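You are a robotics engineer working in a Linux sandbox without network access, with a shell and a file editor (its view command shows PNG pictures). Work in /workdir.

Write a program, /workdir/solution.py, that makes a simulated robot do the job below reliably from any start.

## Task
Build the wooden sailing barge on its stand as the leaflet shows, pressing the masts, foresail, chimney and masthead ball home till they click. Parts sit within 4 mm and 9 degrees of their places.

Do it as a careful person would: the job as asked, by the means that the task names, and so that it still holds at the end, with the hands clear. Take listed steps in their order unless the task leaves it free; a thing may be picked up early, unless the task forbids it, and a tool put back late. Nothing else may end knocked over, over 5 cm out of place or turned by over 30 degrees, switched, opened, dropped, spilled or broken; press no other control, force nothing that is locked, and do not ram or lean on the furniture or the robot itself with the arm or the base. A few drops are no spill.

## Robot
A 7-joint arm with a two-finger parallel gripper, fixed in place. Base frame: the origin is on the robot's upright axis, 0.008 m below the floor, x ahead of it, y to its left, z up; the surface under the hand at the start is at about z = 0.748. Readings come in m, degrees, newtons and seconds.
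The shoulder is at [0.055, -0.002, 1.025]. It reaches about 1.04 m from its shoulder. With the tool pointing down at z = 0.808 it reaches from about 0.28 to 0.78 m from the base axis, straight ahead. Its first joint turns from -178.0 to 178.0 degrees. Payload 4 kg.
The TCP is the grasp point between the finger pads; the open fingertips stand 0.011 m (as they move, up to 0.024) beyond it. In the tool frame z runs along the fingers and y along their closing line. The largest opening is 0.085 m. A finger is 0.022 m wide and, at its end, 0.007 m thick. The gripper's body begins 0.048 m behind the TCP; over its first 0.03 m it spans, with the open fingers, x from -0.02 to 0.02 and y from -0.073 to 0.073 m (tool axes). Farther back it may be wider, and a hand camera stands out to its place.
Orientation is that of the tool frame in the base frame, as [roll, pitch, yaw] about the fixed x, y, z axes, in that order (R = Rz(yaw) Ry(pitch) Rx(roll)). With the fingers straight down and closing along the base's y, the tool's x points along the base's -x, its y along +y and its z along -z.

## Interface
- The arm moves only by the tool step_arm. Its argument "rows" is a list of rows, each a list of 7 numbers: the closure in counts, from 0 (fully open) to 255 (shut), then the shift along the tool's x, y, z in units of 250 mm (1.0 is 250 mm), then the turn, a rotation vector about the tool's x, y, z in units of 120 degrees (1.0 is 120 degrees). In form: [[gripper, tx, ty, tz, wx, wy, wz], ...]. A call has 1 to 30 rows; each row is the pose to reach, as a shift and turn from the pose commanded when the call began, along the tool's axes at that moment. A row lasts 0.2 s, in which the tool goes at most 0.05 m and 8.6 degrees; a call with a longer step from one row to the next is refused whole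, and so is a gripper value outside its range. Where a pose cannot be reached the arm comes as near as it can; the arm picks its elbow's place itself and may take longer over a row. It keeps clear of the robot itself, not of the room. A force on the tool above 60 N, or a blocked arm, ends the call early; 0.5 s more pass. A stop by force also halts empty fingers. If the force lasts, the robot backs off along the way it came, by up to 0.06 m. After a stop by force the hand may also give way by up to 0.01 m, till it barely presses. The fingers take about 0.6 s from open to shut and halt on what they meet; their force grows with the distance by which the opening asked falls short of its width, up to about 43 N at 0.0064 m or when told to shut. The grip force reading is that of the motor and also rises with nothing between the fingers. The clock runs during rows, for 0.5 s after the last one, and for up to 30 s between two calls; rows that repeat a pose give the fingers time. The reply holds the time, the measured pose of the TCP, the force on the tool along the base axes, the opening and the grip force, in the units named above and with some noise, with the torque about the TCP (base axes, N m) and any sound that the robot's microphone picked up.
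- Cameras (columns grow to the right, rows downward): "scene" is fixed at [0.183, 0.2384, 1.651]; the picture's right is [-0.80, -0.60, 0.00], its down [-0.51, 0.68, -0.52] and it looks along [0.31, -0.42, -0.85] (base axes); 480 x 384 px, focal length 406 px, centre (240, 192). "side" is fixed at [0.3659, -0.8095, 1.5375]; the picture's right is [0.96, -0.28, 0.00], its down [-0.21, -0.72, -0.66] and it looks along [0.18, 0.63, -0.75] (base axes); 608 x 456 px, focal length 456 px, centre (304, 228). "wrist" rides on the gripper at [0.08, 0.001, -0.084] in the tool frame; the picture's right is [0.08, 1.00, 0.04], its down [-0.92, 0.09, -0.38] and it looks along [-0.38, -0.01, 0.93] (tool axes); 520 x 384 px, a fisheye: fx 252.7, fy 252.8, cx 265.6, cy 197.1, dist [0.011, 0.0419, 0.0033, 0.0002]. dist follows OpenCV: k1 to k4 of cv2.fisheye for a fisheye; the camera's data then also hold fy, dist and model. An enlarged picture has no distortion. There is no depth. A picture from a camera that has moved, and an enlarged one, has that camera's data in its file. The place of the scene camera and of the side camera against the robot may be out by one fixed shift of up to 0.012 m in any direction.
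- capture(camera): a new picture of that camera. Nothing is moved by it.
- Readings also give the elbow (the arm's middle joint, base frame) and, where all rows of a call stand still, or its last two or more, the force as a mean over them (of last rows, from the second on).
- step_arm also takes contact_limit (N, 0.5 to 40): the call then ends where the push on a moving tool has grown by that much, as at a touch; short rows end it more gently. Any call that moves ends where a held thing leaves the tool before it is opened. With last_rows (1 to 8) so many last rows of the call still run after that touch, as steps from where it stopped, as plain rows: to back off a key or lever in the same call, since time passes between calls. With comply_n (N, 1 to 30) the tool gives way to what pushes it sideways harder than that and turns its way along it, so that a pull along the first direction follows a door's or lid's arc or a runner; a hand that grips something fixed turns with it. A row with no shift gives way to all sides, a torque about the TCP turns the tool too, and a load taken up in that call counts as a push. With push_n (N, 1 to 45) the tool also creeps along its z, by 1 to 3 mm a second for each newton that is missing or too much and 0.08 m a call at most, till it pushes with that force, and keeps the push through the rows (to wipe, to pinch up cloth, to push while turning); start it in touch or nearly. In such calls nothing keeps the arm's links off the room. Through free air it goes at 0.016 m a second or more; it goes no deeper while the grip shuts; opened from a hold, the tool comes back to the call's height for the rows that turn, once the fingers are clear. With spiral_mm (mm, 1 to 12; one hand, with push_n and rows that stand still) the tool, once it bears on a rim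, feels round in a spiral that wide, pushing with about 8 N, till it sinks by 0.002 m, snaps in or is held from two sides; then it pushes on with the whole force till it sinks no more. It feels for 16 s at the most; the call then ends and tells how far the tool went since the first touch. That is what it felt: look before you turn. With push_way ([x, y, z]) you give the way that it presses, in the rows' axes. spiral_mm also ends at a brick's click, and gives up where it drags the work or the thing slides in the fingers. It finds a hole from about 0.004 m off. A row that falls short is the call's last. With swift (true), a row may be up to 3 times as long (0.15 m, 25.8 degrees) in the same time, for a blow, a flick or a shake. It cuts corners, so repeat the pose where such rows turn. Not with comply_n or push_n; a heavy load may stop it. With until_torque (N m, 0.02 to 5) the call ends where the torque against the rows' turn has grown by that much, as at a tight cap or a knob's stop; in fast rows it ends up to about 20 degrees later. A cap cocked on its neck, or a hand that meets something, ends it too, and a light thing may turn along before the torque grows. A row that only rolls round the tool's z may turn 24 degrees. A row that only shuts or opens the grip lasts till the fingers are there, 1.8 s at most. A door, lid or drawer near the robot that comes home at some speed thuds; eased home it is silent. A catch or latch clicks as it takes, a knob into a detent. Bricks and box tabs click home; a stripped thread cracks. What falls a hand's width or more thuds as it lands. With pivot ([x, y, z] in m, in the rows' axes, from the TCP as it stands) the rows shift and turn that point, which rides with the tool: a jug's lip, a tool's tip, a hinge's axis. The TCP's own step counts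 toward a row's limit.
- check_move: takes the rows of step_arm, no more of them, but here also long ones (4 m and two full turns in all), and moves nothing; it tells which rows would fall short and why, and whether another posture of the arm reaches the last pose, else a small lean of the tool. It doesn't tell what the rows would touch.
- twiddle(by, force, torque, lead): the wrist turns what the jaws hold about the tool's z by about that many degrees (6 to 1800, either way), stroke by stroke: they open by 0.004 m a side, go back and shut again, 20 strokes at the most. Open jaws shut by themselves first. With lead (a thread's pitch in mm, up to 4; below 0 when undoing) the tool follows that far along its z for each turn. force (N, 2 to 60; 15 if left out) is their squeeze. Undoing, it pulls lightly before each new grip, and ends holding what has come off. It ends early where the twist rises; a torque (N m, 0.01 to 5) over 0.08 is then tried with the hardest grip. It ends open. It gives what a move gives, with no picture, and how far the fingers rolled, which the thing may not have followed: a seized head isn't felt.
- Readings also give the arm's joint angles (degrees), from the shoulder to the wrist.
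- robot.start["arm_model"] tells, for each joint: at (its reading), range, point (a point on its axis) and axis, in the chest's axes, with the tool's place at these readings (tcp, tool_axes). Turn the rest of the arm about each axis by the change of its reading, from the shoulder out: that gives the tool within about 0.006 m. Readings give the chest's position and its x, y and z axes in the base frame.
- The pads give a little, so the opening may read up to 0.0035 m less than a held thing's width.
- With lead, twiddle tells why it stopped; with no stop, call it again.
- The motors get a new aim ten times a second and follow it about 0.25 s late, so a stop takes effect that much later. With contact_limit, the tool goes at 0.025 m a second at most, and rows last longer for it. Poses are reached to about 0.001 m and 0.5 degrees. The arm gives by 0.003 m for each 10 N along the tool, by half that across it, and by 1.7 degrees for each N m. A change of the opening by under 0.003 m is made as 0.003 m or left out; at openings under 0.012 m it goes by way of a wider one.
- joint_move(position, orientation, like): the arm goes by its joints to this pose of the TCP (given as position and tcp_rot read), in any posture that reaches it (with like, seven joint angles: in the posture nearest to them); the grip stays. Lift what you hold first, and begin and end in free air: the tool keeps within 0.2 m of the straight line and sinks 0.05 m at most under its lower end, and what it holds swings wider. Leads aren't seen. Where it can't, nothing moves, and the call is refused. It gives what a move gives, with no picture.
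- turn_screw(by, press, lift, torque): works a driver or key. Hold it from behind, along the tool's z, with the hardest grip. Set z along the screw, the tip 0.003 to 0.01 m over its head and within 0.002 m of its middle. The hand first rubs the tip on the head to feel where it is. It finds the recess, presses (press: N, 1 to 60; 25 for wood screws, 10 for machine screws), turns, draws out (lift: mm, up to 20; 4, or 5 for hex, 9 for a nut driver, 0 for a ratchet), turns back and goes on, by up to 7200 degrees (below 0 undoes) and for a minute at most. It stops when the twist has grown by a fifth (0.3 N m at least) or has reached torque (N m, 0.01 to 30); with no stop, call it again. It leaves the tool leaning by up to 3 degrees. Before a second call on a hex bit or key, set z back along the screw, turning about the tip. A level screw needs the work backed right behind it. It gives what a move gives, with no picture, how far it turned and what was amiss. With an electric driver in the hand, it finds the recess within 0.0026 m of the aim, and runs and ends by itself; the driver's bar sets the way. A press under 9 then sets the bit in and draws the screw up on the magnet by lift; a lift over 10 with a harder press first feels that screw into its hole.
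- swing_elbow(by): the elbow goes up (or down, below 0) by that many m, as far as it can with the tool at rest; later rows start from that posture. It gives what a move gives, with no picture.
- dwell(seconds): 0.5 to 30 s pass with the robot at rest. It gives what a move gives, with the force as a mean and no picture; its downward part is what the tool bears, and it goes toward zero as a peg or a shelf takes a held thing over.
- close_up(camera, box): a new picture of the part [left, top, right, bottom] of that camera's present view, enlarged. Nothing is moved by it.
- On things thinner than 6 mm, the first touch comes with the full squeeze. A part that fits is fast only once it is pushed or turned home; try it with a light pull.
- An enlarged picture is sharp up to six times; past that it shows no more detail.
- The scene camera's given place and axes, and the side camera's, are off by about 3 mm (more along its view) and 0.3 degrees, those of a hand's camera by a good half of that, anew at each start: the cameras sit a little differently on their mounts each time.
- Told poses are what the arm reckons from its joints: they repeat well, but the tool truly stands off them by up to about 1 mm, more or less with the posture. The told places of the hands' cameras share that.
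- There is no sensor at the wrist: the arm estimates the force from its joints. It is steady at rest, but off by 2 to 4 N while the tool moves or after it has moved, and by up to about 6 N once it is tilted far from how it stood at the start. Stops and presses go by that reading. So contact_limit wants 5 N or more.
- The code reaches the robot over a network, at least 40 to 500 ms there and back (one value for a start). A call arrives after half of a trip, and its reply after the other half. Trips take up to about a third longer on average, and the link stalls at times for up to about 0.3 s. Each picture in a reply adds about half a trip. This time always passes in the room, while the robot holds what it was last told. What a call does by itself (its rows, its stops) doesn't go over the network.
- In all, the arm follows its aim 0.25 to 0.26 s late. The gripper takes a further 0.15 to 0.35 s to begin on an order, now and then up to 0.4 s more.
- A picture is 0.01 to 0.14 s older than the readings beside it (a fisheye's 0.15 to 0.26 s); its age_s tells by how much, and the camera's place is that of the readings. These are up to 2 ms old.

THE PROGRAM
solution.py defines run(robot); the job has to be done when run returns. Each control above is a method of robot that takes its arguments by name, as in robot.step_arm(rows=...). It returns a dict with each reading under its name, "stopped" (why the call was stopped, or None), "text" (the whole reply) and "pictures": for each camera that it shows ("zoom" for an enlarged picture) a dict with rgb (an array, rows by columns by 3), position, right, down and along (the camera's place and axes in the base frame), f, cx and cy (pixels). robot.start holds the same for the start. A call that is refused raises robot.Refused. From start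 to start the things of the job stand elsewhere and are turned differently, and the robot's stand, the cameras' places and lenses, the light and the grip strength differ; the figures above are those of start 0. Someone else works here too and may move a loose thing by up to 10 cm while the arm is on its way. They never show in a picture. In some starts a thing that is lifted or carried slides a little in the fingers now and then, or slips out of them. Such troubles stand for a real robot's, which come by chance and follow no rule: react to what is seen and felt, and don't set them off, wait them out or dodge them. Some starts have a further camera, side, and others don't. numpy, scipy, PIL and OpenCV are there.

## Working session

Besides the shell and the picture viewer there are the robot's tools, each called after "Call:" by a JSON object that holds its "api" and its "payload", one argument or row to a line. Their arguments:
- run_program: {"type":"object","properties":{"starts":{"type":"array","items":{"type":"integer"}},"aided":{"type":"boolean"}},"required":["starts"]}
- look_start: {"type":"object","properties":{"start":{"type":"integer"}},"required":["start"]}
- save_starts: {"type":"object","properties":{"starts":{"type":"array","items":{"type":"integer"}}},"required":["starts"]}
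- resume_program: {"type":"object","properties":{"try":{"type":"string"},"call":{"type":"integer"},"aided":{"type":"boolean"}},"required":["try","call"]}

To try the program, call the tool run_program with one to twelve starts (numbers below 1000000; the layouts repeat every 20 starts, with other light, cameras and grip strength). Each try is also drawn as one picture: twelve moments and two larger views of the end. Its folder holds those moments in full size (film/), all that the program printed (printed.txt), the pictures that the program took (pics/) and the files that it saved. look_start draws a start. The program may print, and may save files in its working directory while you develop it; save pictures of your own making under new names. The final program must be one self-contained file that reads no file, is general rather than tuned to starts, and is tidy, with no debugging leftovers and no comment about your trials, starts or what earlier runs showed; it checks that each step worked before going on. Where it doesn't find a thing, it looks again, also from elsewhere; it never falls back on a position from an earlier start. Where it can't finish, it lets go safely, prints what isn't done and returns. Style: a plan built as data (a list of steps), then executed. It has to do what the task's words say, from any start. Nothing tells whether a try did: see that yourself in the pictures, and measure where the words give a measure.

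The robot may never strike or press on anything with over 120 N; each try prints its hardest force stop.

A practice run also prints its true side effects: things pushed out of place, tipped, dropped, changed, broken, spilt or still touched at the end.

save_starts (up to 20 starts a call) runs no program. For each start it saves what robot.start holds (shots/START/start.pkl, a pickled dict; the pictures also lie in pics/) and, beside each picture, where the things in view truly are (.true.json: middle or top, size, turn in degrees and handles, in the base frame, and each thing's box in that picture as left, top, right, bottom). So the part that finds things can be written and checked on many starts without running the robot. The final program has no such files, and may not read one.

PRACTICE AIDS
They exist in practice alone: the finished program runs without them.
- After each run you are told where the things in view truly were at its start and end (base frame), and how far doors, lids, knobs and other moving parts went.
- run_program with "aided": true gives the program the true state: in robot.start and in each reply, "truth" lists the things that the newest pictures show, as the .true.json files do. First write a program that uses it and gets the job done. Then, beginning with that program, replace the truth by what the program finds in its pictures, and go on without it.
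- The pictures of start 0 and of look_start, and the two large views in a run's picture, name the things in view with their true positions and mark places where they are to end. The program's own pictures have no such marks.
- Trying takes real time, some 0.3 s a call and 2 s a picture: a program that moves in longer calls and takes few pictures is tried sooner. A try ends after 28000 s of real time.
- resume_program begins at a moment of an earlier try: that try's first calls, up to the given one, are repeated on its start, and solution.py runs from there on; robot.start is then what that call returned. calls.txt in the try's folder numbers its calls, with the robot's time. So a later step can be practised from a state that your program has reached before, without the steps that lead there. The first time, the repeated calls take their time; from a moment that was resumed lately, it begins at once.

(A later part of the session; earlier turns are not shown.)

```bash
cd /workdir && cat dev/lg.sh && ls runs/018_start41 && cat dev/rec.py && cat dev/clicks.py
```

```text
#!/bin/bash
# lg.sh run 'from-regex' nlines [nth]
awk -v p="$2" -v n="${4:-1}" '$0~p{c++} c>=n' /workdir/runs/$1/log.txt | head -${3:-40} | sed -e 's/np.float64(\([0-9.]*\))/\1/g' -e 's/; the commanded pose.*//' -e 's/the force on the tool changed by as much as was asked/touch/' -e "s/{'contact_limit': \([0-9]*\)}/cl\1/" -e 's/mean force: /mF/' -e 's/step_arm/sa/' -e 's/  */ /g' -e 's/\[ /[/g' -e 's/, /,/g'| cut -c1-260
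cal.pkl
calls.txt
film
film.png
log.txt
pics
printed.txt
rec.pkl
show.pkl
solution.py
watch.pkl


# ---------------------------------------------------------------- DEV: recorder
import pickle as _pk, time as _time, traceback as _tb
_LOG = []
def LOG(*a):
    if not _LOG: _LOG.append(open('log.txt', 'w'))
    with np.printoptions(precision=2, suppress=True, linewidth=200):
        print(*[('%.2f' % x if isinstance(x, (float, np.floating)) else x) for x in a], file=_LOG[0], flush=True)
_TN = {'port leeboard': 'leeboard', 'starboard leeboard': 'leeboard', 'barrel': 'toy barrel', 'chimney': 'stove chimney'}
_DEV = {}
def TRUTH(p):
    t = _DEV.get('truth') or []
    t = t['things'] if isinstance(t, dict) else t
    c = [np.array(x['centre']) * 1000 for x in t if x['name'] == _TN.get(p.name, p.name)]
    return min((p.middle() - x for x in c), key=np.linalg.norm).round(1) if c else ''
def SHOW(tag, views, p):
    b = _DEV['b'].bench
    _pk.dump((tag, _DEV['rec'].n, [v.n for v in views], p.name, p.pose, p.score, [(q.name, q.pose, q.seated) for q in b.parts]), _DEV['show']); _DEV['show'].flush()
def DEVINIT(b):
    _DEV.update(b=b, show=open('show.pkl', 'wb'))
    _pk.dump((b.bench.hull.pose, b.bench.scale, b.mount), open('cal.pkl', 'wb'))
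    LOG('hull', b.bench.hull.pose[:3, 3], 'scale %.4f' % b.bench.scale, 'mount', b.mount[:3, 3])
_zoom = Hand.zoom
def _z(self, *a):
    v = _zoom(self, *a); v.n = _DEV['rec'].n; return v
Hand.zoom = _z
_watch = Hand.watch
def _w(self, *a):
    v = _watch(self, *a); v.n = _DEV['rec'].n
    with open('watch.pkl', 'ab') as f: _pk.dump((v.n, v.camera, cv2.imencode('.png', v.covered)[1], self.tool @ self.taken if self.held else None), f)
    return v
Hand.watch = _w
class Rec:
    def __init__(s, robot):
        s._r = robot; s.start = robot.start; s.Refused = robot.Refused; s.n = 0; _DEV['rec'] = s
        s.f = open('rec.pkl', 'wb'); s.dump('start', {}, robot.start)
    def dump(s, name, kw, r):
        r = dict(r)
        if 'pictures' in r:
            r['pictures'] = {k: dict(v, rgb=cv2.imencode('.png', np.asarray(v['rgb']), [cv2.IMWRITE_PNG_COMPRESSION, 1])[1]) for k, v in r['pictures'].items()}
        _pk.dump((name, kw, r), s.f); s.f.flush()
    def __getattr__(s, name):
        def call(**kw):
            try: r = getattr(s._r, name)(**kw)
            except s.Refused as e:
                LOG('REFUSED', name, e); raise
            s.n += 1; s.dump(name, kw, r)
            if r.get('truth'): _DEV['truth'] = r['truth']
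            extra = [l for l in r['text'].split('\n') if l.split(':')[0] not in ('t', 'position', 'tcp_rot', 'force', 'torque', 'opening', 'gripper_force', 'joint angles', 'elbow', 'chest position', 'chest axes', "joints allow a turn about the tool's z of")]
            if 'position' in r: LOG('  #%d' % s.n, name, len(kw.get('rows', ())), {k: v for k, v in kw.items() if k not in ('rows', 'like', 'position', 'orientation', 'push_way')} or '', 't', r['t'], np.array(r['position']) * 1000, 'F', r['force'], 'op %.1f' % (r['opening'] * 1000), 'j', [round(j) for j in r['joint angles']], *extra)
            else: LOG('  #%d' % s.n, name, kw.get('camera'))
            return r
        return call
_run = run
def run(robot):
    t = _time.time(); c = _time.process_time(); rec = Rec(robot)
    try: _run(rec)
    except Exception: print(_tb.format_exc()[-900:]); LOG(_tb.format_exc())
    print('calls', rec.n, 'real %.0f cpu %.0f' % (_time.time() - t, _time.process_time() - c))
import re,glob,sys
for d in sorted(sum((glob.glob('/workdir/runs/%s_start*'%a) for a in sys.argv[1:]),[])):
    out=[];cur=None
    for l in open(d+'/log.txt'):
        if l.startswith('STEP'):
            cur=l[5:].strip()
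            if cur in('chimney','foresail','main mast','small mast','masthead ball'): out.append('| '+cur[:5])
            else: cur=None
        if not cur: continue
        if l.startswith('push'): out.append('P')
        m=re.search(r"push_n': (\d+)",l); f=re.search(r' F \[(.*?)\]',l)
        if m and int(m.group(1))>9: out.append('%.0f'%float(f.group(1).split(',')[2]))
        if 'snap' in l or 'click' in l and 'heard' in l: out.append('*'+('' if m and int(m.group(1))>9 else 'late' if m else 'free'))
        if 'pop' in l and 'heard' in l: out.append('POP')
    print(d.split('/')[-1][:3],d.split('start')[-1],*out)
```

```bash
cd /workdir && for s in 41 45 50 49; do echo "== $s"; awk '/^STEP foresail/,/^STEP main/' runs/018_start$s/log.txt | cut -c1-170 | head -60; done
```

```text
== 41
STEP foresail
  #434 swing_elbow 0 {'by': 0.3} t 845.50 [723.6  48.4 854.4] F [-1.7, 1.6, -2.1] op 85.3 j [33, 82, 13, 39, 58, 93, -121] out of reach, approached as far as the arm can:
  #435 step_arm 16  t 849.60 [ 687.1 -297.2  920.5] F [-0.9, 1.8, -2.6] op 85.3 j [-9, 45, 5, 76, 44, 45, -127] mean force: [-0.4, 1.76, -2.78]
  #436 close_up wrist
recognise foresail 1 score 0.92 moved [ 0.37  1.04 -0.85] axis 1.0 up [0.02 0.   1.  ] other 0.00 vs truth 
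  #437 step_arm 16  t 854.90 [ 702.7 -304.5  920.3] F [0.2, 1.4, -1.0] op 85.3 j [-20, 54, -20, 57, 53, 67, -14]
  #438 step_arm 16  t 858.90 [ 716.1 -310.8  889.8] F [0.0, 0.9, -3.7] op 85.3 j [-21, 65, -30, 39, 59, 82, 85] mean force: [0.04, 0.72, -3.65]
  #439 close_up wrist
recognise foresail 2 score 0.86 moved [-0.14  0.08  0.2 ] axis 0.2 up [ 0.01 -0.    1.  ] other 0.00 vs truth 
take foresail cost 2.93 width 3.71 opening 15.71 polar [-27. 735. 851. -28. -13. 115.] put [-14. 694. 903. -29.  -6. 102.] axis [0. 1. 0.] tip [-64.   0.  80.]
  #440 step_arm 3  t 862.00 [ 716.3 -310.7  890.2] F [0.0, 0.9, -3.5] op 15.5 j [-21, 65, -30, 39, 59, 82, 85] mean force: [-0.01, 0.78, -3.49]
  #441 step_arm 3  t 863.50 [ 715.8 -318.8  877.5] F [-0.3, 1.3, -2.1] op 15.5 j [-22, 66, -30, 40, 59, 80, 85] mean force: [-0.09, 1.27, -2.59]
  #442 step_arm 13 {'contact_limit': 6} t 867.00 [ 714.9 -333.3  851.1] F [-0.3, 1.5, -2.0] op 15.5 j [-23, 68, -29, 40, 59, 77, 85] mean force: [-0.24, 1.43, -1.98]
  #443 step_arm 3  t 868.90 [ 714.9 -333.5  851.6] F [-0.4, -0.1, -1.7] op 4.0 j [-23, 68, -29, 40, 59, 78, 85] mean force: [-0.33, 0.4, -1.93]
  #444 step_arm 5  t 870.80 [ 714.9 -333.2  882.8] F [-0.5, 2.3, -3.2] op 4.0 j [-23, 66, -29, 38, 58, 80, 88] mean force: [-0.55, 2.03, -3.22]
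  #445 close_up wrist
  #446 close_up wrist
  #447 close_up scene
watch [-0.73 -0.21 -0.09]
hold foresail [0.92, 0.83] [149, 165] 0.87 slid [ 0.3  -0.11  0.2 ] turned [ 0.22  0.1  -0.  ] vs truth 
  #448 step_arm 9  t 875.20 [ 731.8 -173.4  939.4] F [-0.2, -0.3, -2.2] op 4.0 j [-9, 63, -30, 34, 56, 92, 80] mean force: [-0.35, 0.5, -2.33]
  #449 close_up wrist
host hull [0.91 0.88 0.88] [-0.63 -0.03 -0.  ] boat [-0.7   0.36  0.  ]
  #450 close_up scene
watch [-0.06 -0.08  0.03]
hold foresail [0.9, 0.74] [128, 181] 0.81 slid [ 0.23 -0.15  0.12] turned [ 0.12  0.28 -0.03] vs truth 
line_up [ 0.3  -0.14 11.39] 0.31
  #451 step_arm 3 {'contact_limit': 8} t 878.30 [ 731.8 -173.1  928. ] F [0.7, 1.0, -3.3] op 4.0 j [-9, 63, -30, 36, 56, 91, 79] mean force: [0.44, 0.71, -2.97]
  #452 close_up wrist
host hull [0.91 0.89 0.89] [ 0.16  0.29 -0.  ] boat [-0.99  0.5   0.  ]
  #453 close_up scene
watch [-0.2  -0.19  0.1 ]
hold foresail [0.91, 0.81] [124, 180] 0.85 slid [ 0.29 -0.2   0.17] turned [0.1  0.21 0.03] vs truth 
line_up [ 0.03 -0.03  0.03] 0.23
  #454 step_arm 11 {'contact_limit': 6} t 882.50 [ 731.8 -172.1  904.3] F [0.0, 1.7, -1.4] op 4.0 j [-10, 64, -32, 39, 58, 89, 76] stopped in row 10: the force on the too
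insert foresail off [0.18 0.76 0.52]
  #455 step_arm 3  t 884.30 [ 731.8 -172.   904.3] F [-0.1, 1.4, -1.4] op 16.0 j [-10, 64, -32, 38, 58, 89, 76] mean force: [0.02, 1.53, -1.51]
  #456 step_arm 6  t 886.40 [ 732.2 -149.2  942.6] F [0.4, 1.7, -2.7] op 16.0 j [-7, 63, -31, 34, 57, 94, 78] mean force: [0.13, 1.42, -2.53]
  #457 step_arm 3  t 888.50 [ 732.2 -149.1  942.5] F [0.2, 1.7, -2.9] op 85.3 j [-7, 63, -31, 34, 57, 94, 78] mean force: [0.17, 1.62, -2.76]
  #458 close_up wrist
host hull [0.92 0.9  0.9 ] [-0.01 -0.72 -0.  ] boat [-0.28  0.53  0.  ]
inspect foresail 1 0.71 [-0.03 -0.01  1.28] [ 0.08 -3.62 -0.22]
push 1.72 [-21. 709. 871.  15. -13.  49.] [ 4.  0. 49.] [-0.5  0.8  0.3]
  #459 swing_elbow 0 {'by': 0.3} t 891.80 [ 732.2 -149.2  942.7] F [-0.7, 0.2, -2.1] op 85.3 j [1, 60, 1, 34, 29, 87, 86] out of reach, approached as far as the arm can: 
  #460 step_arm 5  t 893.70 [ 732.5 -144.5  951.7] F [0.6, 1.9, -2.2] op 85.3 j [1, 60, 1, 33, 29, 89, 86] mean force: [0.57, 1.81, -2.05]
  #461 step_arm 3  t 896.10 [ 732.4 -144.5  951.7] F [0.7, 2.0, -2.1] op 0.0 j [1, 60, 1, 33, 29, 89, 86] mean force: [0.59, 1.91, -2.14]
  #462 step_arm 17  t 900.40 [ 721.5 -257.8  888.4] F [-0.1, 1.4, -2.3] op 0.0 j [-33, 56, -12, 51, -7, 62, 58] mean force: [-0.07, 1.56, -2.56]
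  #463 step_arm 9 {'contact_limit': 6} t 903.10 [ 721.2 -258.5  870.4] F [0.8, 0.7, 2.0] op 0.0 j [-33, 56, -12, 53, -7, 60, 58] mean force: [0.9, 0.65, 1.76]
  #464 step_arm 15 {'push_n': 13} t 907.00 [ 722.  -264.3  863.3] F [-1.4, -3.2, 12.4] op 0.0 j [-34, 57, -13, 53, -7, 59, 59] mean force: [-1.17, -3.18, 11.98]
  #465 step_arm 8 {'push_n': 4} t 909.50 [ 721.9 -264.1  863.3] F [2.2, -4.1, 3.2] op 0.0 j [-34, 57, -12, 53, -7, 59, 58] mean force: [1.56, -3.95, 5.37]
  #466 step_arm 6  t 911.50 [ 720.9 -258.4  882.6] F [-0.4, 1.3, -1.1] op 0.0 j [-33, 56, -12, 51, -7, 62, 58] mean force: [-0.55, 1.46, -1.13]
  #467 step_arm 3  t 913.80 [ 720.9 -258.4  882.4] F [-0.3, 1.3, -1.4] op 85.3 j [-33, 56, -12, 51, -7, 62, 58] mean force: [-0.51, 1.37, -1.37]
  #468 close_up wrist
host hull [0.39 0.36 0.33] [-1.13  1.05  0.  ] boat [-1.26 -0.63  0.  ]
  #469 step_arm 17  t 918.90 [ 692.8  -93.9 1074.1] F [0.4, 0.2, -2.2] op 85.3 j [-9, 32, 0, 62, 0, 66, 0] mean force: [0.19, 0.64, -2.22]
  #470 close_up wrist
refind board 0.76 [-0.63  0.23 -0.  ] 0.01
  #471 close_up wrist
  #472 step_arm 9  t 923.10 [651.6   9.2 949.8] F [0.7, 1.0, -2.9] op 85.3 j [-1, 30, -3, 88, 2, 42, -2] mean force: [0.94, 0.92, -3.19]
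  #473 close_up wrist
== 45
STEP foresail
  #508 swing_elbow 0 {'by': 0.3} t 862.30 [686.4  55.8 855.5] F [1.2, -1.4, -0.1] op 84.8 j [36, 68, 8, 67, 63, 79, -135] out of reach, approached as far as the arm can: 
  #509 step_arm 15  t 866.00 [ 700.9 -266.2  914.8] F [1.3, 0.0, 0.3] op 84.8 j [-8, 46, 1, 75, 47, 46, -122] mean force: [1.33, -0.08, 0.3]
  #510 close_up wrist
recognise foresail 1 score 0.78 moved [-0.3   1.05 -0.6 ] axis 0.9 up [ 0.01 -0.    1.  ] other 0.00 vs truth 
  #511 step_arm 16  t 870.50 [ 717.2 -280.1  914. ] F [0.5, 0.0, 1.3] op 84.8 j [-22, 54, -24, 57, 53, 67, -6]
  #512 step_arm 16  t 874.30 [ 731.1 -293.2  886.7] F [0.6, -0.7, 0.1] op 84.8 j [-24, 65, -36, 37, 56, 80, 96] mean force: [0.34, -0.21, -0.61]
  #513 close_up wrist
recognise foresail 2 score 0.85 moved [ 0.51 -0.3  -1.07] axis 0.3 up [0.02 0.   1.  ] other 0.00 vs truth 
take foresail cost 2.45 width 3.56 opening 15.56 polar [-25. 742. 845. -20. -12. 121.] put [-13. 684. 896. -21.  -7. 109.] axis [0. 1. 0.] tip [-63.   0.  76.]
  #514 step_arm 3  t 876.90 [ 731.1 -293.2  887. ] F [0.5, -0.7, 0.1] op 15.5 j [-24, 65, -36, 37, 56, 80, 96] mean force: [0.49, -0.69, 0.02]
  #515 step_arm 3  t 878.10 [ 732.7 -299.   871.9] F [0.2, -0.8, -0.1] op 15.5 j [-24, 67, -36, 38, 56, 79, 96] mean force: [-0.04, -1.0, -0.08]
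  #516 step_arm 12 {'contact_limit': 6} t 881.10 [ 734.1 -310.5  844.7] F [0.8, 0.0, 2.4] op 15.5 j [-25, 69, -37, 38, 58, 77, 95] mean force: [0.69, -0.02, 2.36]
  #517 step_arm 3  t 882.90 [ 734.1 -310.3  844.8] F [0.4, 0.1, 2.6] op 3.6 j [-25, 69, -37, 37, 58, 77, 95] mean force: [0.39, 0.02, 2.53]
  #518 step_arm 5  t 884.50 [ 733.9 -310.6  876.9] F [1.1, 0.0, 1.4] op 3.6 j [-25, 68, -37, 34, 57, 80, 97] mean force: [0.99, 0.01, 1.45]
  #519 close_up wrist
  #520 close_up scene
watch [-0.08 -0.15 -0.19]
hold foresail [0.78, 0.87] [89, 206] 0.85 slid [-0.12  0.05 -0.08] turned [-0.12 -0.2  -0.15] vs truth 
  #521 swing_elbow 0 {'by': 0.3} t 886.40 [ 733.9 -309.5  874.7] F [0.2, 0.5, -1.5] op 3.6 j [-21, 65, -21, 35, 42, 76, 101] out of reach, approached as far as the arm ca
  #522 step_arm 9  t 888.80 [ 726.  -156.7  932.6] F [-0.4, 2.2, 0.2] op 3.6 j [-10, 56, -19, 44, 39, 81, 89] mean force: [-0.39, 2.37, 0.51]
  #523 close_up wrist
  #524 close_up wrist
host hull [0.94 0.88 0.91] [-0.68  0.52 -0.  ] boat [-0.59 -0.2  -0.  ]
  #525 close_up scene
watch [ 0.32 -0.52 -0.09]
hold foresail [0.89, 0.79] [89, 205] 0.82 slid [-0.2   0.02 -0.24] turned [ 0.01  0.31 -0.04] vs truth 
line_up [ 0.44 -1.77 13.29] 0.29
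  #526 step_arm 3 {'contact_limit': 8} t 891.00 [ 725.2 -155.3  918.3] F [0.0, 2.1, 0.5] op 3.6 j [-10, 56, -19, 46, 39, 79, 88] mean force: [0.03, 1.91, 0.36]
  #527 close_up wrist
host hull [0.96 0.94 0.94] [ 0.49 -0.04 -0.  ] boat [-0.5   0.29 -0.  ]
  #528 close_up scene
watch [ 0.11 -0.38 -0.2 ]
hold foresail [0.93, 0.75] [88, 205] 0.81 slid [-0.29  0.06 -0.3 ] turned [ 0.07  0.53 -0.12] vs truth 
line_up [-0.52  0.24 -0.79] 0.51
  #529 step_arm 11 {'contact_limit': 6} t 894.30 [ 725.6 -154.6  895.6] F [0.7, 0.7, 4.8] op 3.6 j [-10, 57, -18, 48, 39, 76, 86] mean force: [0.71, 0.74, 4.6]
insert foresail off [-0.29  0.29  0.21]
  #530 step_arm 3  t 895.90 [ 725.7 -154.6  893.5] F [0.1, -0.7, 1.2] op 16.0 j [-10, 57, -18, 49, 39, 76, 86] mean force: [0.2, -0.3, 2.25]
  #531 step_arm 5  t 897.50 [ 723.3 -137.4  935.3] F [-1.9, 0.9, 1.0] op 16.0 j [-9, 55, -21, 45, 40, 82, 86] mean force: [-1.61, 0.89, 1.2]
  #532 step_arm 3  t 899.50 [ 723.3 -137.4  935.1] F [-1.9, 0.9, 0.9] op 85.3 j [-9, 56, -21, 45, 40, 82, 86] mean force: [-1.89, 0.86, 0.98]
  #533 close_up wrist
host hull [0.92 0.9  0.9 ] [-0.23 -0.03 -0.  ] boat [-0.49  0.06 -0.  ]
inspect foresail 1 0.69 [-0.02  0.05  0.07] [ 0.04 -1.59 -0.05]
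push 1.49 [-19. 712. 866.  -8.  -6. -50.] [ 8.  0. 48.] [1.  0.3 0.2]
  #534 step_arm 5  t 901.70 [ 722.9 -132.1  949.4] F [-1.6, -0.1, -0.5] op 84.8 j [-8, 55, -21, 44, 40, 84, 87] mean force: [-1.63, 0.09, -0.5]
  #535 step_arm 3  t 903.70 [ 722.9 -132.1  949.5] F [-1.6, -0.1, -0.5] op 0.0 j [-8, 55, -21, 44, 40, 84, 87] mean force: [-1.59, -0.13, -0.55]
  #536 step_arm 29  t 910.20 [ 733.  -231.5  884. ] F [-0.5, 0.8, 2.6] op 0.0 j [-17, 61, -6, 36, 14, 77, -56] mean force: [-0.27, 0.29, 1.54]
  #537 step_arm 9 {'contact_limit': 6} t 912.60 [ 733.1 -231.6  865. ] F [1.2, 1.0, 4.2] op 0.0 j [-17, 62, -6, 38, 14, 74, -57] mean force: [1.15, 1.07, 3.87]
  #538 step_arm 15 {'push_n': 13} t 916.20 [ 734.4 -231.5  864.6] F [-0.8, 1.5, 12.9] op 0.0 j [-17, 62, -6, 39, 14, 74, -57] mean force: [-0.77, 1.43, 12.87]
  #539 step_arm 15 {'push_n': 19} t 919.80 [ 734.4 -231.5  864.3] F [-2.4, 2.3, 19.4] op 0.0 j [-17, 61, -6, 40, 14, 73, -57] mean force: [-2.42, 2.38, 19.4]
  #540 step_arm 15 {'push_n': 25} t 923.40 [ 734.7 -233.8  862.9] F [-1.9, 0.7, 25.1] op 0.0 j [-18, 61, -6, 41, 14, 72, -57] mean force: [-1.88, 0.64, 25.1]
  #541 step_arm 15 {'push_n': 31} t 927.00 [ 734.5 -237.1  861. ] F [0.2, -4.9, 30.3] op 0.0 j [-18, 61, -5, 42, 14, 70, -58] mean force: [0.33, -5.02, 30.35]
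  #542 step_arm 8 {'push_n': 4} t 929.20 [ 732.9 -231.5  864.6] F [1.4, -0.6, 4.3] op 0.0 j [-17, 62, -5, 39, 13, 74, -57] mean force: [1.44, -0.42, 6.24]
  #543 step_arm 6  t 931.00 [ 732.2 -230.9  886.8] F [0.3, 0.7, 1.6] op 0.0 j [-17, 61, -5, 37, 13, 77, -56] mean force: [0.06, 0.71, 1.84]
  #544 step_arm 3  t 933.00 [ 732.2 -231.   886.7] F [0.2, 0.6, 1.6] op 84.8 j [-17, 61, -5, 37, 13, 77, -56] mean force: [0.27, 0.67, 1.7]
  #545 close_up wrist
  #546 close_up wrist
host hull [0.78 0.76 0.76] [ 0.35 -0.87 -0.  ] boat [0.43 0.31 0.  ]
inspect foresail 1 0.80 [-0.03  0.07  0.43] [ 1.   -2.14 -0.11]
  #547 step_arm 29  t 940.20 [707.9  15.4 871.4] F [0.6, 0.2, 0.0] op 84.8 j [-1, 58, -26, 52, 37, 78, 73] mean force: [0.75, 0.3, -0.43]
== 50
STEP foresail
  #485 swing_elbow 0 {'by': 0.3} t 902.70 [679.8  -1.1 851. ] F [1.6, 2.1, 0.1] op 85.2 j [33, 75, 12, 58, 59, 87, -132] out of reach, approached as far as the arm can: r
  #486 step_arm 16  t 906.60 [ 628.6 -326.7  919.2] F [2.4, 1.0, -1.4] op 85.2 j [-12, 41, 5, 84, 47, 42, -130] mean force: [2.37, 0.82, -1.64]
  #487 close_up wrist
recognise foresail 1 score 0.90 moved [-1.25  0.93 -1.04] axis 1.0 up [ 0.02 -0.    1.  ] other 0.00 vs truth 
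  #488 step_arm 17  t 911.70 [ 646.  -362.3  917.8] F [0.4, 2.3, -0.3] op 85.2 j [-33, 51, -25, 61, 48, 66, -3]
  #489 step_arm 17  t 915.80 [ 658.6 -393.8  866.5] F [0.8, 0.7, -0.8] op 85.2 j [-38, 66, -40, 38, 53, 81, 97] mean force: [1.01, 0.91, -0.9]
  #490 close_up wrist
recognise foresail 2 score 0.83 moved [ 1.   -0.62 -2.19] axis 0.4 up [ 0.02 -0.    1.  ] other 0.00 vs truth 
  #491 swing_elbow 0 {'by': 0.3} t 918.50 [ 658.2 -394.   867.3] F [0.4, 0.7, -1.3] op 85.2 j [-30, 62, -8, 40, 23, 74, 106] out of reach, approached as far as the arm ca
  #492 step_arm 5  t 920.20 [ 662.5 -361.1  886. ] F [1.0, 0.2, -0.3] op 85.2 j [-27, 59, -8, 42, 23, 75, 103] mean force: [1.11, 0.94, -0.19]
  #493 close_up wrist
recognise foresail 2 score 0.76 moved [ 0.1  -0.14 -0.54] axis 0.4 up [ 0.02 -0.01  1.  ] other 0.00 vs truth 
take foresail cost 2.09 width 3.51 opening 15.51 polar [-32. 708. 843. -15.  -7. 118.] put [-20. 660. 895. -15.  -4. 105.] axis [0. 1. 0.] tip [-63.   0.  74.]
  #494 step_arm 3  t 923.00 [ 662.4 -361.1  886. ] F [0.9, 0.2, -0.3] op 15.2 j [-27, 59, -8, 42, 23, 75, 103] mean force: [0.91, 0.21, -0.27]
  #495 step_arm 3  t 924.30 [ 662.2 -364.6  871.9] F [1.5, 0.7, -0.6] op 15.2 j [-27, 60, -8, 42, 24, 74, 103] mean force: [1.33, 0.65, -0.72]
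  #496 step_arm 13 {'contact_limit': 6} t 927.60 [ 661.4 -372.8  843.1] F [0.7, 0.4, -0.9] op 15.2 j [-28, 62, -8, 44, 24, 71, 103] mean force: [0.63, 0.53, -0.86]
  #497 step_arm 3  t 929.30 [ 661.3 -373.   843.3] F [0.1, 0.4, -1.0] op 3.6 j [-28, 62, -8, 44, 24, 70, 103] mean force: [0.23, 0.56, -1.15]
  #498 step_arm 5  t 931.10 [ 661.9 -372.7  875.2] F [0.2, 0.4, -1.5] op 3.6 j [-28, 61, -8, 41, 24, 75, 105] mean force: [0.29, 0.46, -1.35]
  #499 close_up wrist
  #500 close_up scene
watch [0.08 0.23 0.2 ]
hold foresail [0.85, 0.73] [58, 199] 0.87 slid [-0.02  0.19 -2.  ] turned [-0.37  1.04  0.04] vs truth 
  #501 step_arm 9  t 934.60 [ 681.6 -222.4  928.1] F [0.7, 2.3, -0.5] op 3.6 j [-15, 53, -8, 47, 23, 80, 92] mean force: [0.93, 2.5, -0.37]
  #502 close_up wrist
host hull [0.99 0.97 0.97] [ 0.04  1.11 -0.  ] boat [-1.1   2.18  0.  ]
  #503 close_up scene
watch [-0.18 -0.13 -0.19]
hold foresail [0.89, 0.76] [60, 196] 0.87 slid [2.01 0.1  0.03] turned [ 0.42 -0.02 -0.48] vs truth 
line_up [ 0.51  0.44 11.28] 0.76
  #504 step_arm 3 {'contact_limit': 8} t 937.30 [ 681.  -223.2  916.9] F [1.4, 2.9, -1.0] op 3.6 j [-15, 53, -8, 49, 23, 77, 91] mean force: [1.36, 2.6, -1.38]
  #505 close_up wrist
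host hull [0.96 0.94 0.94] [-0.26 -0.03 -0.  ] boat [-1.05  1.91  0.  ]
  #506 close_up scene
watch [-0.02 -0.14 -0.12]
hold foresail [0.84, 0.85] [65, 194] 0.85 slid [-0.06  0.06 -0.05] turned [ 0.05 -0.41 -0.03] vs truth 
line_up [-0.05 -1.1   0.88] 0.52
  #507 step_arm 11 {'contact_limit': 6} t 940.20 [ 680.9 -223.2  908. ] F [2.2, 1.4, -0.8] op 3.6 j [-15, 53, -8, 50, 23, 76, 90] stopped in row 7: the force on the tool 
  #508 step_arm 8 {'contact_limit': 9} t 941.90 [ 681.4 -222.6  906.3] F [0.5, 2.6, 0.1] op 3.6 j [-15, 54, -8, 50, 23, 76, 90] stopped in row 5: the force on the tool ch
  #509 step_arm 7 {'contact_limit': 12} t 943.80 [ 682.4 -221.3  902.5] F [0.8, 0.9, 0.2] op 3.6 j [-15, 54, -8, 51, 23, 75, 90] stopped in row 6: the force on the tool c
insert foresail off [1.73 1.71 8.49]
  #510 step_arm 3  t 945.60 [ 682.1 -221.3  903.4] F [0.3, 0.5, 0.1] op 16.0 j [-15, 54, -8, 51, 23, 75, 90] mean force: [0.39, 0.58, 0.1]
  #511 step_arm 6  t 947.50 [ 682.8 -208.   946.1] F [1.1, -0.2, -2.2] op 16.0 j [-14, 52, -8, 47, 23, 81, 91] mean force: [1.0, -0.05, -1.72]
  #512 step_arm 3  t 949.40 [ 682.8 -208.1  945.9] F [1.1, -0.2, -2.2] op 85.2 j [-14, 52, -8, 47, 23, 81, 91] mean force: [1.11, -0.14, -2.17]
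  #513 close_up wrist
host hull [0.81 0.79 0.79] [-0.1  -0.23  0.  ] boat [-0.81  1.82  0.  ]
inspect foresail 1 0.50 [0.01 0.42 1.47] [-1.31  4.5   0.53]
push 1.06 [-26. 684. 864.  -0.   0.  97.] [ 8.  0. 45.] [-1.   0.3  0. ]
  #514 step_arm 5  t 951.90 [ 682.7 -207.4  951. ] F [1.3, 0.1, -1.7] op 85.2 j [-14, 52, -8, 46, 23, 82, 91] mean force: [1.3, 0.09, -1.71]
  #515 step_arm 3  t 954.00 [ 682.7 -207.4  950.9] F [1.3, 0.1, -1.7] op 0.0 j [-14, 52, -8, 46, 23, 82, 91] mean force: [1.29, 0.08, -1.72]
  #516 step_arm 9  t 956.60 [ 675.1 -298.7  882.2] F [0.4, 1.5, -1.3] op 0.0 j [-29, 62, -12, 34, 11, 84, 93] mean force: [0.43, 1.56, -1.83]
  #517 step_arm 9 {'contact_limit': 6} t 958.40 [ 675.8 -299.5  875.6] F [1.2, -0.1, 0.5] op 0.0 j [-29, 62, -12, 35, 11, 83, 93] stopped in row 5: the force on the tool 
  #518 step_arm 7 {'contact_limit': 9} t 960.50 [ 675.1 -298.3  862.5] F [1.8, 0.2, -1.3] op 0.0 j [-29, 64, -12, 35, 11, 83, 93] mean force: [1.88, 0.07, -1.2]
  #519 step_arm 15 {'push_n': 13} t 964.20 [ 676.7 -297.2  836.6] F [0.5, 1.3, 11.6] op 0.0 j [-29, 64, -12, 38, 11, 78, 93] mean force: [-0.44, 1.52, 12.44]
  #520 step_arm 8 {'push_n': 4} t 966.50 [ 676.6 -297.3  836.6] F [3.3, -0.2, 4.1] op 0.0 j [-29, 64, -12, 38, 11, 78, 93] mean force: [2.99, -0.03, 5.3]
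  #521 step_arm 6  t 968.50 [ 674.6 -297.7  857.3] F [0.6, 1.6, -0.7] op 0.0 j [-29, 64, -12, 36, 11, 82, 93] mean force: [0.48, 1.65, -0.59]
  #522 step_arm 3  t 970.60 [ 674.6 -297.7  857.1] F [0.6, 1.7, -0.7] op 85.2 j [-29, 64, -12, 36, 11, 82, 93] mean force: [0.59, 1.61, -0.73]
  #523 close_up wrist
host hull [0.68 0.47 0.48] [ 0.18 -0.19 -0.  ] boat [-0.63  2.02  0.  ]
inspect foresail 1 0.05 [-0.02  0.02  0.25] [-0.66  0.36  0.56]
== 49
STEP foresail
  #428 swing_elbow 0 {'by': 0.3} t 743.20 [696.9 120.9 867.8] F [-2.6, 2.4, -0.3] op 85.1 j [41, 74, 17, 46, 48, 88, -119] out of reach, approached as far as the arm can:
  #429 step_arm 15  t 746.80 [ 682.4 -222.5  916.2] F [-0.2, 1.6, -0.7] op 85.1 j [3, 42, 14, 83, 38, 40, -128] mean force: [-0.61, 1.54, -0.59]
  #430 close_up wrist
recognise foresail 1 score 0.91 moved [-0.51  1.68 -0.78] axis 0.9 up [ 0.02 -0.    1.  ] other 0.00 vs truth 
  #431 step_arm 16  t 751.50 [ 702.1 -235.7  915.7] F [-0.1, 1.1, -0.7] op 85.1 j [-16, 50, -16, 64, 45, 63, -13]
  #432 step_arm 16  t 755.40 [ 719.3 -247.2  893.9] F [0.3, 0.6, 0.1] op 85.1 j [-20, 62, -32, 43, 52, 80, 88] mean force: [0.54, 0.94, -0.15]
  #433 close_up wrist
recognise foresail 2 score 0.83 moved [ 0.28 -0.11 -0.46] axis 0.2 up [0.02 0.   1.  ] other 0.00 vs truth 
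take foresail cost 2.31 width 3.81 opening 15.81 polar [-22. 712. 852. -21. -10. 114.] put [ -9. 671. 906. -22.  -4. 102.] axis [0. 1. 0.] tip [-67.   0.  82.]
  #434 step_arm 3  t 758.10 [ 719.3 -247.2  893.8] F [0.3, 0.6, 0.1] op 15.7 j [-20, 62, -32, 43, 52, 80, 88] mean force: [0.27, 0.59, 0.07]
  #435 step_arm 3  t 759.30 [ 719.9 -253.6  879.2] F [0.4, 1.9, 0.3] op 15.7 j [-21, 63, -31, 44, 52, 79, 88] mean force: [0.51, 1.62, 0.07]
  #436 step_arm 12 {'contact_limit': 6} t 762.30 [ 720.9 -264.7  851.7] F [0.3, 1.3, 0.4] op 15.7 j [-22, 65, -30, 44, 52, 76, 87] mean force: [0.34, 1.41, 0.29]
  #437 step_arm 3  t 764.20 [ 720.8 -264.8  852.2] F [0.0, 1.3, 0.6] op 3.8 j [-22, 64, -30, 45, 52, 76, 86] mean force: [-0.03, 1.51, 0.33]
  #438 step_arm 5  t 765.80 [ 720.2 -264.7  884.1] F [0.7, 1.9, -0.5] op 3.8 j [-21, 62, -30, 43, 51, 79, 89] mean force: [0.49, 1.59, -0.45]
  #439 close_up wrist
  #440 close_up scene
watch [-0.27  0.48 -0.61]
hold foresail [0.8, 0.78] [93, 139] 0.83 slid [-0.22 -0.03 -0.17] turned [-0.04 -0.21 -0.12] vs truth 
  #441 swing_elbow 0 {'by': 0.3} t 768.10 [ 721.2 -265.3  884.5] F [0.5, 1.6, -1.0] op 3.8 j [-16, 60, -11, 43, 34, 74, 95] out of reach, approached as far as the arm can
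  #442 step_arm 10  t 770.80 [ 722.1 -100.   941.2] F [0.2, 1.7, 0.2] op 3.8 j [-2, 56, -11, 41, 32, 85, 85] mean force: [-0.01, 1.55, -0.02]
  #443 close_up wrist
  #444 close_up wrist
host hull [0.96 0.94 0.94] [-0.78  1.04 -0.  ] boat [-0.96  0.86 -0.  ]
  #445 close_up scene
watch [0.15 0.11 0.02]
hold foresail [0.9, 0.79] [95, 127] 0.84 slid [ 0.31 -0.15  0.26] turned [0.1  0.11 0.06] vs truth 
line_up [-0.37 -0.79 10.93] 0.39
  #446 step_arm 3 {'contact_limit': 8} t 772.90 [722.2 -99.7 930.2] F [0.2, 0.8, 0.5] op 3.8 j [-2, 56, -11, 43, 32, 84, 85] mean force: [0.29, 0.8, 0.38]
  #447 close_up wrist
host hull [0.93 0.91 0.91] [ 0.3  -0.19  0.  ] boat [-0.76  1.14 -0.  ]
  #448 close_up scene
watch [-0.03  0.13 -0.11]
hold foresail [0.91, 0.79] [95, 122] 0.84 slid [ 0.32 -0.1   0.25] turned [0.06 0.07 0.07] vs truth 
line_up [-0.78 -0.29  0.04] 0.34
  #449 step_arm 11 {'contact_limit': 6} t 776.20 [722.2 -99.2 906.8] F [0.1, 1.5, 2.6] op 3.8 j [-2, 57, -11, 46, 32, 80, 83] mean force: [0.08, 1.49, 2.5]
insert foresail off [-0.4   0.73  0.53]
  #450 step_arm 3  t 777.80 [ 722.8 -100.2  904.5] F [-0.1, 0.7, -0.4] op 16.0 j [-2, 57, -11, 46, 32, 80, 83] mean force: [-0.3, 1.32, 0.69]
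  #451 step_arm 5  t 779.40 [721.5 -82.4 946.3] F [-0.5, 1.0, -0.1] op 16.0 j [0, 55, -11, 42, 32, 86, 84] mean force: [-0.6, 1.12, 0.23]
  #452 step_arm 3  t 781.50 [721.4 -82.5 946.3] F [-0.5, 1.0, 0.0] op 85.1 j [0, 55, -11, 42, 32, 86, 84] mean force: [-0.5, 1.01, -0.02]
  #453 close_up wrist
host hull [0.83 0.81 0.81] [ 0.04  0.34 -0.  ] boat [-1.08  1.19 -0.  ]
inspect foresail 1 0.59 [-0.    0.13 -0.62] [-0.12  0.08 -0.1 ]
push 1.27 [-15. 690. 874.  -8.  -5. -57.] [ 8.  0. 51.] [1.  0.3 0.2]
  #454 step_arm 5  t 783.70 [721.1 -77.1 959.9] F [0.2, 0.9, -0.9] op 85.1 j [0, 55, -11, 40, 32, 88, 85] mean force: [0.1, 0.87, -0.39]
  #455 step_arm 3  t 785.70 [721.1 -77.2 959.9] F [0.2, 0.8, -0.9] op 0.0 j [0, 55, -11, 40, 32, 88, 85] mean force: [0.21, 0.85, -0.91]
  #456 step_arm 29  t 792.20 [ 725.  -180.3  891.6] F [0.3, 1.8, 0.3] op 0.0 j [-9, 57, 8, 44, 2, 74, -60] mean force: [0.3, 1.4, -0.29]
  #457 step_arm 9 {'contact_limit': 6} t 794.60 [ 725.7 -180.3  873.7] F [-0.1, 0.4, 3.4] op 0.0 j [-8, 58, 8, 46, 2, 72, -60] mean force: [-0.17, 0.63, 3.19]
  #458 step_arm 15 {'push_n': 13} t 798.20 [ 727.  -180.3  873.1] F [-0.6, 2.2, 12.8] op 0.0 j [-8, 58, 8, 46, 2, 71, -60] mean force: [-0.63, 2.24, 12.84]
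  #459 step_arm 15 {'push_n': 19} t 801.90 [ 726.9 -180.2  872.9] F [-0.6, 0.9, 18.1] op 0.0 j [-8, 57, 8, 47, 2, 70, -60] mean force: [-0.92, 1.12, 18.6]
  #460 step_arm 15 {'push_n': 25} t 805.50 [ 726.8 -181.   872.4] F [-2.1, 2.4, 25.0] op 0.0 j [-8, 57, 8, 48, 2, 70, -60] mean force: [-2.06, 2.41, 25.06]
  #461 step_arm 15 {'push_n': 31} t 809.10 [ 726.8 -185.3  869.9] F [-2.2, -3.0, 30.5] op 0.0 j [-9, 57, 8, 48, 2, 68, -60] mean force: [-2.17, -3.06, 30.54]
  #462 step_arm 15 {'push_n': 38} t 812.70 [ 726.4 -189.7  866.2] F [-2.3, -8.1, 36.5] op 0.0 j [-8, 57, 9, 50, 2, 67, -60] mean force: [-2.32, -8.17, 36.58] heard: snap
  #463 step_arm 8 {'push_n': 4} t 814.90 [ 725.7 -181.6  872.2] F [2.2, -1.8, 4.3] op 0.0 j [-8, 58, 9, 46, 2, 71, -60] mean force: [1.81, -1.81, 5.66]
  #464 step_arm 6  t 816.80 [ 724.7 -179.4  892.5] F [-0.7, 1.0, -0.4] op 0.0 j [-8, 57, 9, 44, 2, 74, -60] mean force: [-0.23, 1.03, -0.48]
  #465 step_arm 3  t 818.60 [ 724.7 -179.4  892.3] F [-0.8, 1.0, -0.3] op 84.8 j [-8, 57, 9, 44, 2, 74, -60] mean force: [-0.8, 0.99, -0.29]
  #466 close_up wrist
host hull [0.7  0.68 0.68] [0.03 0.22 0.  ] boat [-1.29  1.24 -0.  ]
inspect foresail 1 0.82 [-0.02  0.14 -0.45] [0.1  0.08 0.  ]
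STEP main mast
```

```bash
cd /workdir && python3 dev/clicks.py 018; for s in 41 45; do echo "== $s"; awk '/^STEP foresail/,/^STEP main/' runs/018_start$s/log.txt | grep -E "push|slide|inspect|host|refind|contact_limit': 15" | sed -e 's/ j \[.*mean force/ mF/' | cut -c1-150 | tail -n +5; done
```

```text
018 40 | chimn 13 * | fores P 14 * | main  *free | small 13 * | masth 13 18 *
018 41 | chimn 12 * | fores P 12 P 13 19 25 30 P 13 19 25 31 P 13 19 25
018 43 | chimn 12 18 * | fores P 13 * | main  12 18 * | small 12 * | masth 13 *
018 44 | chimn 14 * | fores P 13 * | main  *free | small 13 * | masth 13 19 24 28 *
018 45 | chimn *free | fores P 13 19 25 30 P 13 19 25 31 P 13 19 24 31 P 13 19 24 30
018 47 | chimn 13 * | fores P 13 19 * | main  *free | small 13 * | masth 12 *
018 49 | chimn 13 19 * | fores P 13 18 25 30 36 * | main  13 19 24 30 * | small 13 18 24 * | masth 12 *
018 50 | chimn 13 * | fores P 12 P P P P
018 53 | chimn 13 19 23 P 12 19 25 * | fores P 13 * | main  *free | small 12 * | masth 13 *
018 54 | chimn 13 19 25 30 * | fores P 13 18 * | main  13 * | small 13 * | masth 12 18 25 31 *
018 56 | chimn 13 20 25 30 * | fores P 13 * | main  13 19 25 * | small 12 * | masth 12 19 25 30 *
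018 57 | chimn 14 * | fores P 13 18 * | main  12 * | small P P P P P P
== 41
push 1.72 [-21. 709. 871.  15. -13.  49.] [ 4.  0. 49.] [-0.5  0.8  0.3]
  #464 step_arm 15 {'push_n': 13} t 907.00 [ 722.  -264.3  863.3] F [-1.4, -3.2, 12.4] op 0.0 mF: [-1.17, -3.18, 11.98]
  #465 step_arm 8 {'push_n': 4} t 909.50 [ 721.9 -264.1  863.3] F [2.2, -4.1, 3.2] op 0.0 mF: [1.56, -3.95, 5.37]
host hull [0.39 0.36 0.33] [-1.13  1.05  0.  ] boat [-1.26 -0.63  0.  ]
refind board 0.76 [-0.63  0.23 -0.  ] 0.01
refind hull 0.89 [-1.18 -1.23 -0.  ] 0.72
inspect foresail 1 0.87 [-0.05  0.08  0.39] [ 1.95 -1.69 -0.19]
  #482 step_arm 12 {'contact_limit': 15} t 947.00 [739.9  -1.4 835.7] F [-1.5, -8.2, 0.2] op 50.4 mF: [-1.7, -8.22, 0.29]
  #483 step_arm 5 {'contact_limit': 15} t 948.90 [739.7   6.8 834.5] F [1.5, -9.0, 0.7] op 50.4 mF: [1.45, -8.95, 0.77]
slide [ 2.1  27.61  0.  ] [ 2.4 27.   0.1] 0.53 50.58
refind board 0.73 [ 0.37 -0.09 -0.  ] 0.02
refind hull 0.88 [ 0.65 -0.2  -0.  ] 0.11
push 1.53 [-19. 703. 873.  -9.  -5. -59.] [ 8.  0. 50.] [1.  0.3 0.2]
  #498 step_arm 15 {'push_n': 13} t 983.90 [ 727.8 -226.5  871.7] F [0.0, 1.3, 13.0] op 0.0 mF: [0.17, 1.23, 13.07]
  #499 step_arm 15 {'push_n': 19} t 987.80 [ 727.9 -228.4  870.6] F [-1.4, 0.0, 18.6] op 0.0 mF: [-1.4, 0.11, 18.34]
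  #500 step_arm 15 {'push_n': 25} t 991.60 [ 726.7 -232.7  868.1] F [-1.7, -4.0, 24.9] op 0.0 mF: [-1.95, -3.76, 24.75]
  #501 step_arm 15 {'push_n': 31} t 995.50 [ 726.7 -235.9  865.3] F [-0.8, -10.3, 30.4] op 0.0 mF: [-0.65, -10.42, 30.3]
  #502 step_arm 8 {'push_n': 4} t 998.00 [ 726.1 -225.8  872. ] F [1.1, -1.0, 4.4] op 0.0 mF: [1.03, -0.52, 5.9]
host hull [0.66 0.63 0.63] [ 0.13  0.17 -0.  ] boat [-27.31   0.33  -0.03]
inspect foresail 1 0.90 [-0.06  0.24  1.19] [ 1.9  -1.68 -0.02]
push 1.53 [-19. 703. 873.  -9.  -5. -59.] [ 8.  0. 50.] [1.  0.3 0.2]
  #511 step_arm 15 {'push_n': 13} t 1016.80 [ 728.4 -226.4  871.8] F [-0.6, 1.1, 13.0] op 0.0 mF: [-0.61, 1.22, 13.09]
  #512 step_arm 15 {'push_n': 19} t 1020.60 [ 727.2 -228.6  870.2] F [-1.0, 0.3, 18.8] op 0.0 mF: [-0.61, -0.59, 19.36]
  #513 step_arm 15 {'push_n': 25} t 1024.50 [ 726.8 -230.1  869.1] F [-1.5, -4.9, 25.3] op 0.0 mF: [-0.9, -4.5, 25.73]
  #514 step_arm 15 {'push_n': 31} t 1028.40 [ 726.6 -233.5  866.7] F [-2.7, -9.7, 30.8] op 0.0 mF: [-2.71, -9.44, 30.67]
  #515 step_arm 8 {'push_n': 4} t 1030.80 [ 726.4 -225.3  871.9] F [1.7, 0.0, 4.1] op 0.0 mF: [1.6, 0.31, 5.85]
host hull [0.63 0.61 0.61] [0.07 0.24 0.  ] boat [-27.55   0.39  -0.03]
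inspect foresail 1 0.86 [-0.06  0.26  0.92] [ 1.84 -1.95  0.13]
push 1.53 [-19. 703. 873.  -9.  -5. -59.] [ 8.  0. 50.] [1.  0.3 0.2]
  #523 step_arm 15 {'push_n': 13} t 1048.80 [ 728.4 -226.4  871.8] F [0.3, 2.4, 13.2] op 0.0 mF: [0.52, 2.28, 12.8]
  #524 step_arm 15 {'push_n': 19} t 1052.70 [ 728.  -229.3  869.9] F [-1.3, 0.0, 19.4] op 0.0 mF: [-1.14, 0.06, 19.35]
  #525 step_arm 15 {'push_n': 25} t 1056.60 [ 727.3 -232.1  867.9] F [-1.1, -6.0, 25.2] op 0.0 mF: [-0.96, -6.0, 25.17]
  #526 step_arm 8 {'push_n': 4} t 1059.10 [ 727.2 -225.7  871.8] F [0.2, 1.6, 4.4] op 0.0 mF: [-0.03, 1.17, 5.02]
host hull [0.62 0.58 0.58] [-0.03  0.32  0.  ] boat [-27.86   0.35  -0.03]
inspect foresail 1 0.83 [-0.06  0.29  1.25] [ 1.82 -1.85  0.4 ]
== 45
push 1.49 [-19. 712. 866.  -8.  -6. -50.] [ 8.  0. 48.] [1.  0.3 0.2]
  #538 step_arm 15 {'push_n': 13} t 916.20 [ 734.4 -231.5  864.6] F [-0.8, 1.5, 12.9] op 0.0 mF: [-0.77, 1.43, 12.87]
  #539 step_arm 15 {'push_n': 19} t 919.80 [ 734.4 -231.5  864.3] F [-2.4, 2.3, 19.4] op 0.0 mF: [-2.42, 2.38, 19.4]
  #540 step_arm 15 {'push_n': 25} t 923.40 [ 734.7 -233.8  862.9] F [-1.9, 0.7, 25.1] op 0.0 mF: [-1.88, 0.64, 25.1]
  #541 step_arm 15 {'push_n': 31} t 927.00 [ 734.5 -237.1  861. ] F [0.2, -4.9, 30.3] op 0.0 mF: [0.33, -5.02, 30.35]
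  #542 step_arm 8 {'push_n': 4} t 929.20 [ 732.9 -231.5  864.6] F [1.4, -0.6, 4.3] op 0.0 mF: [1.44, -0.42, 6.24]
host hull [0.78 0.76 0.76] [ 0.35 -0.87 -0.  ] boat [0.43 0.31 0.  ]
inspect foresail 1 0.80 [-0.03  0.07  0.43] [ 1.   -2.14 -0.11]
  #552 step_arm 12 {'contact_limit': 15} t 950.80 [707.1  24.7 829.4] F [0.9, -7.5, 1.4] op 48.9 mF: [0.94, -7.52, 1.22]
  #553 step_arm 5 {'contact_limit': 15} t 952.40 [705.6  31.4 828.9] F [1.1, -6.2, 1.3] op 48.9 mF: [1.14, -6.13, 1.31]
slide [-3.33 27.59  0.  ] [-3.4 27.9  0.6] 0.23 48.56
refind board 0.76 [ 0.65 -0.31 -0.  ] 0.01
refind hull 0.85 [0.63 0.78 0.01] 0.49
push 1.34 [-17. 703. 866.  -8.  -6. -51.] [ 8.  0. 48.] [1.  0.3 0.2]
  #569 step_arm 15 {'push_n': 13} t 989.30 [ 733.8 -204.8  864.3] F [-0.7, 1.5, 13.3] op 0.0 mF: [-0.72, 1.49, 13.27]
  #570 step_arm 15 {'push_n': 19} t 992.90 [ 732.8 -205.   864.2] F [0.0, 1.1, 18.8] op 0.0 mF: [-0.2, 1.11, 19.15]
  #571 step_arm 15 {'push_n': 25} t 996.60 [ 733.  -207.2  862.6] F [1.0, -1.5, 25.0] op 0.0 mF: [1.02, -1.65, 24.99]
  #572 step_arm 15 {'push_n': 31} t 1000.20 [ 732.6 -210.   860.9] F [1.5, -6.3, 30.7] op 0.0 mF: [1.61, -6.33, 30.72]
  #573 step_arm 8 {'push_n': 4} t 1002.40 [ 731.6 -204.6  864.6] F [1.5, -1.4, 4.4] op 0.0 mF: [1.66, -1.12, 5.51]
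host hull [0.82 0.8  0.8 ] [-0.36 -0.54 -0.  ] boat [-27.84   0.65  -0.03]
inspect foresail 1 0.79 [-0.04  0.09  0.65] [ 0.95 -1.95 -0.45]
push 1.34 [-17. 702. 866.  -8.  -6. -51.] [ 8.  0. 48.] [1.  0.3 0.2]
  #582 step_arm 15 {'push_n': 13} t 1019.50 [ 733.7 -205.1  864.4] F [-0.3, 0.3, 12.7] op 0.0 mF: [-0.32, 0.31, 12.75]
  #583 step_arm 15 {'push_n': 19} t 1023.10 [ 733.6 -205.3  864.2] F [-0.9, 1.1, 19.1] op 0.0 mF: [-0.84, 1.0, 19.13]
  #584 step_arm 15 {'push_n': 25} t 1026.70 [ 733.4 -206.5  863.2] F [-0.5, -1.3, 24.4] op 0.0 mF: [-0.42, -1.61, 24.66]
  #585 step_arm 15 {'push_n': 31} t 1030.30 [ 732.5 -210.9  860.7] F [0.9, -5.4, 31.3] op 0.0 mF: [1.1, -5.45, 31.22]
  #586 step_arm 8 {'push_n': 4} t 1032.50 [ 731.3 -205.2  864.8] F [0.2, -0.8, 4.3] op 0.0 mF: [0.22, -0.49, 5.19]
host hull [0.77 0.74 0.75] [-0.04  0.01 -0.  ] boat [-27.86   0.61  -0.03]
inspect foresail 1 0.81 [-0.04  0.08  0.88] [ 1.63 -1.92 -0.36]
push 1.34 [-17. 702. 866.  -8.  -6. -51.] [ 8.  0. 48.] [1.  0.3 0.2]
  #594 step_arm 15 {'push_n': 13} t 1048.20 [ 733.9 -206.5  864.5] F [-0.1, 2.2, 12.9] op 0.0 mF: [-0.17, 2.28, 13.21]
  #595 step_arm 15 {'push_n': 19} t 1051.80 [ 733.7 -205.8  864.3] F [-0.2, 2.4, 19.3] op 0.0 mF: [0.12, 2.5, 18.79]
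  #596 step_arm 15 {'push_n': 25} t 1055.40 [ 733.1 -209.   862.3] F [0.5, -0.9, 24.4] op 0.0 mF: [0.62, -0.89, 24.32]
  #597 step_arm 15 {'push_n': 31} t 1059.00 [ 732.7 -210.4  861.3] F [1.9, -4.3, 30.1] op 0.0 mF: [1.92, -4.44, 30.09]
  #598 step_arm 8 {'push_n': 4} t 1061.20 [ 731.5 -205.6  865. ] F [1.2, -0.4, 4.3] op 0.0 mF: [0.95, -0.31, 5.32]
host hull [0.8  0.78 0.78] [-0.01  0.18 -0.  ] boat [-28.04   0.62  -0.03]
inspect foresail 1 0.84 [-0.03  0.09  0.38] [ 1.94 -2.08 -0.31]
```

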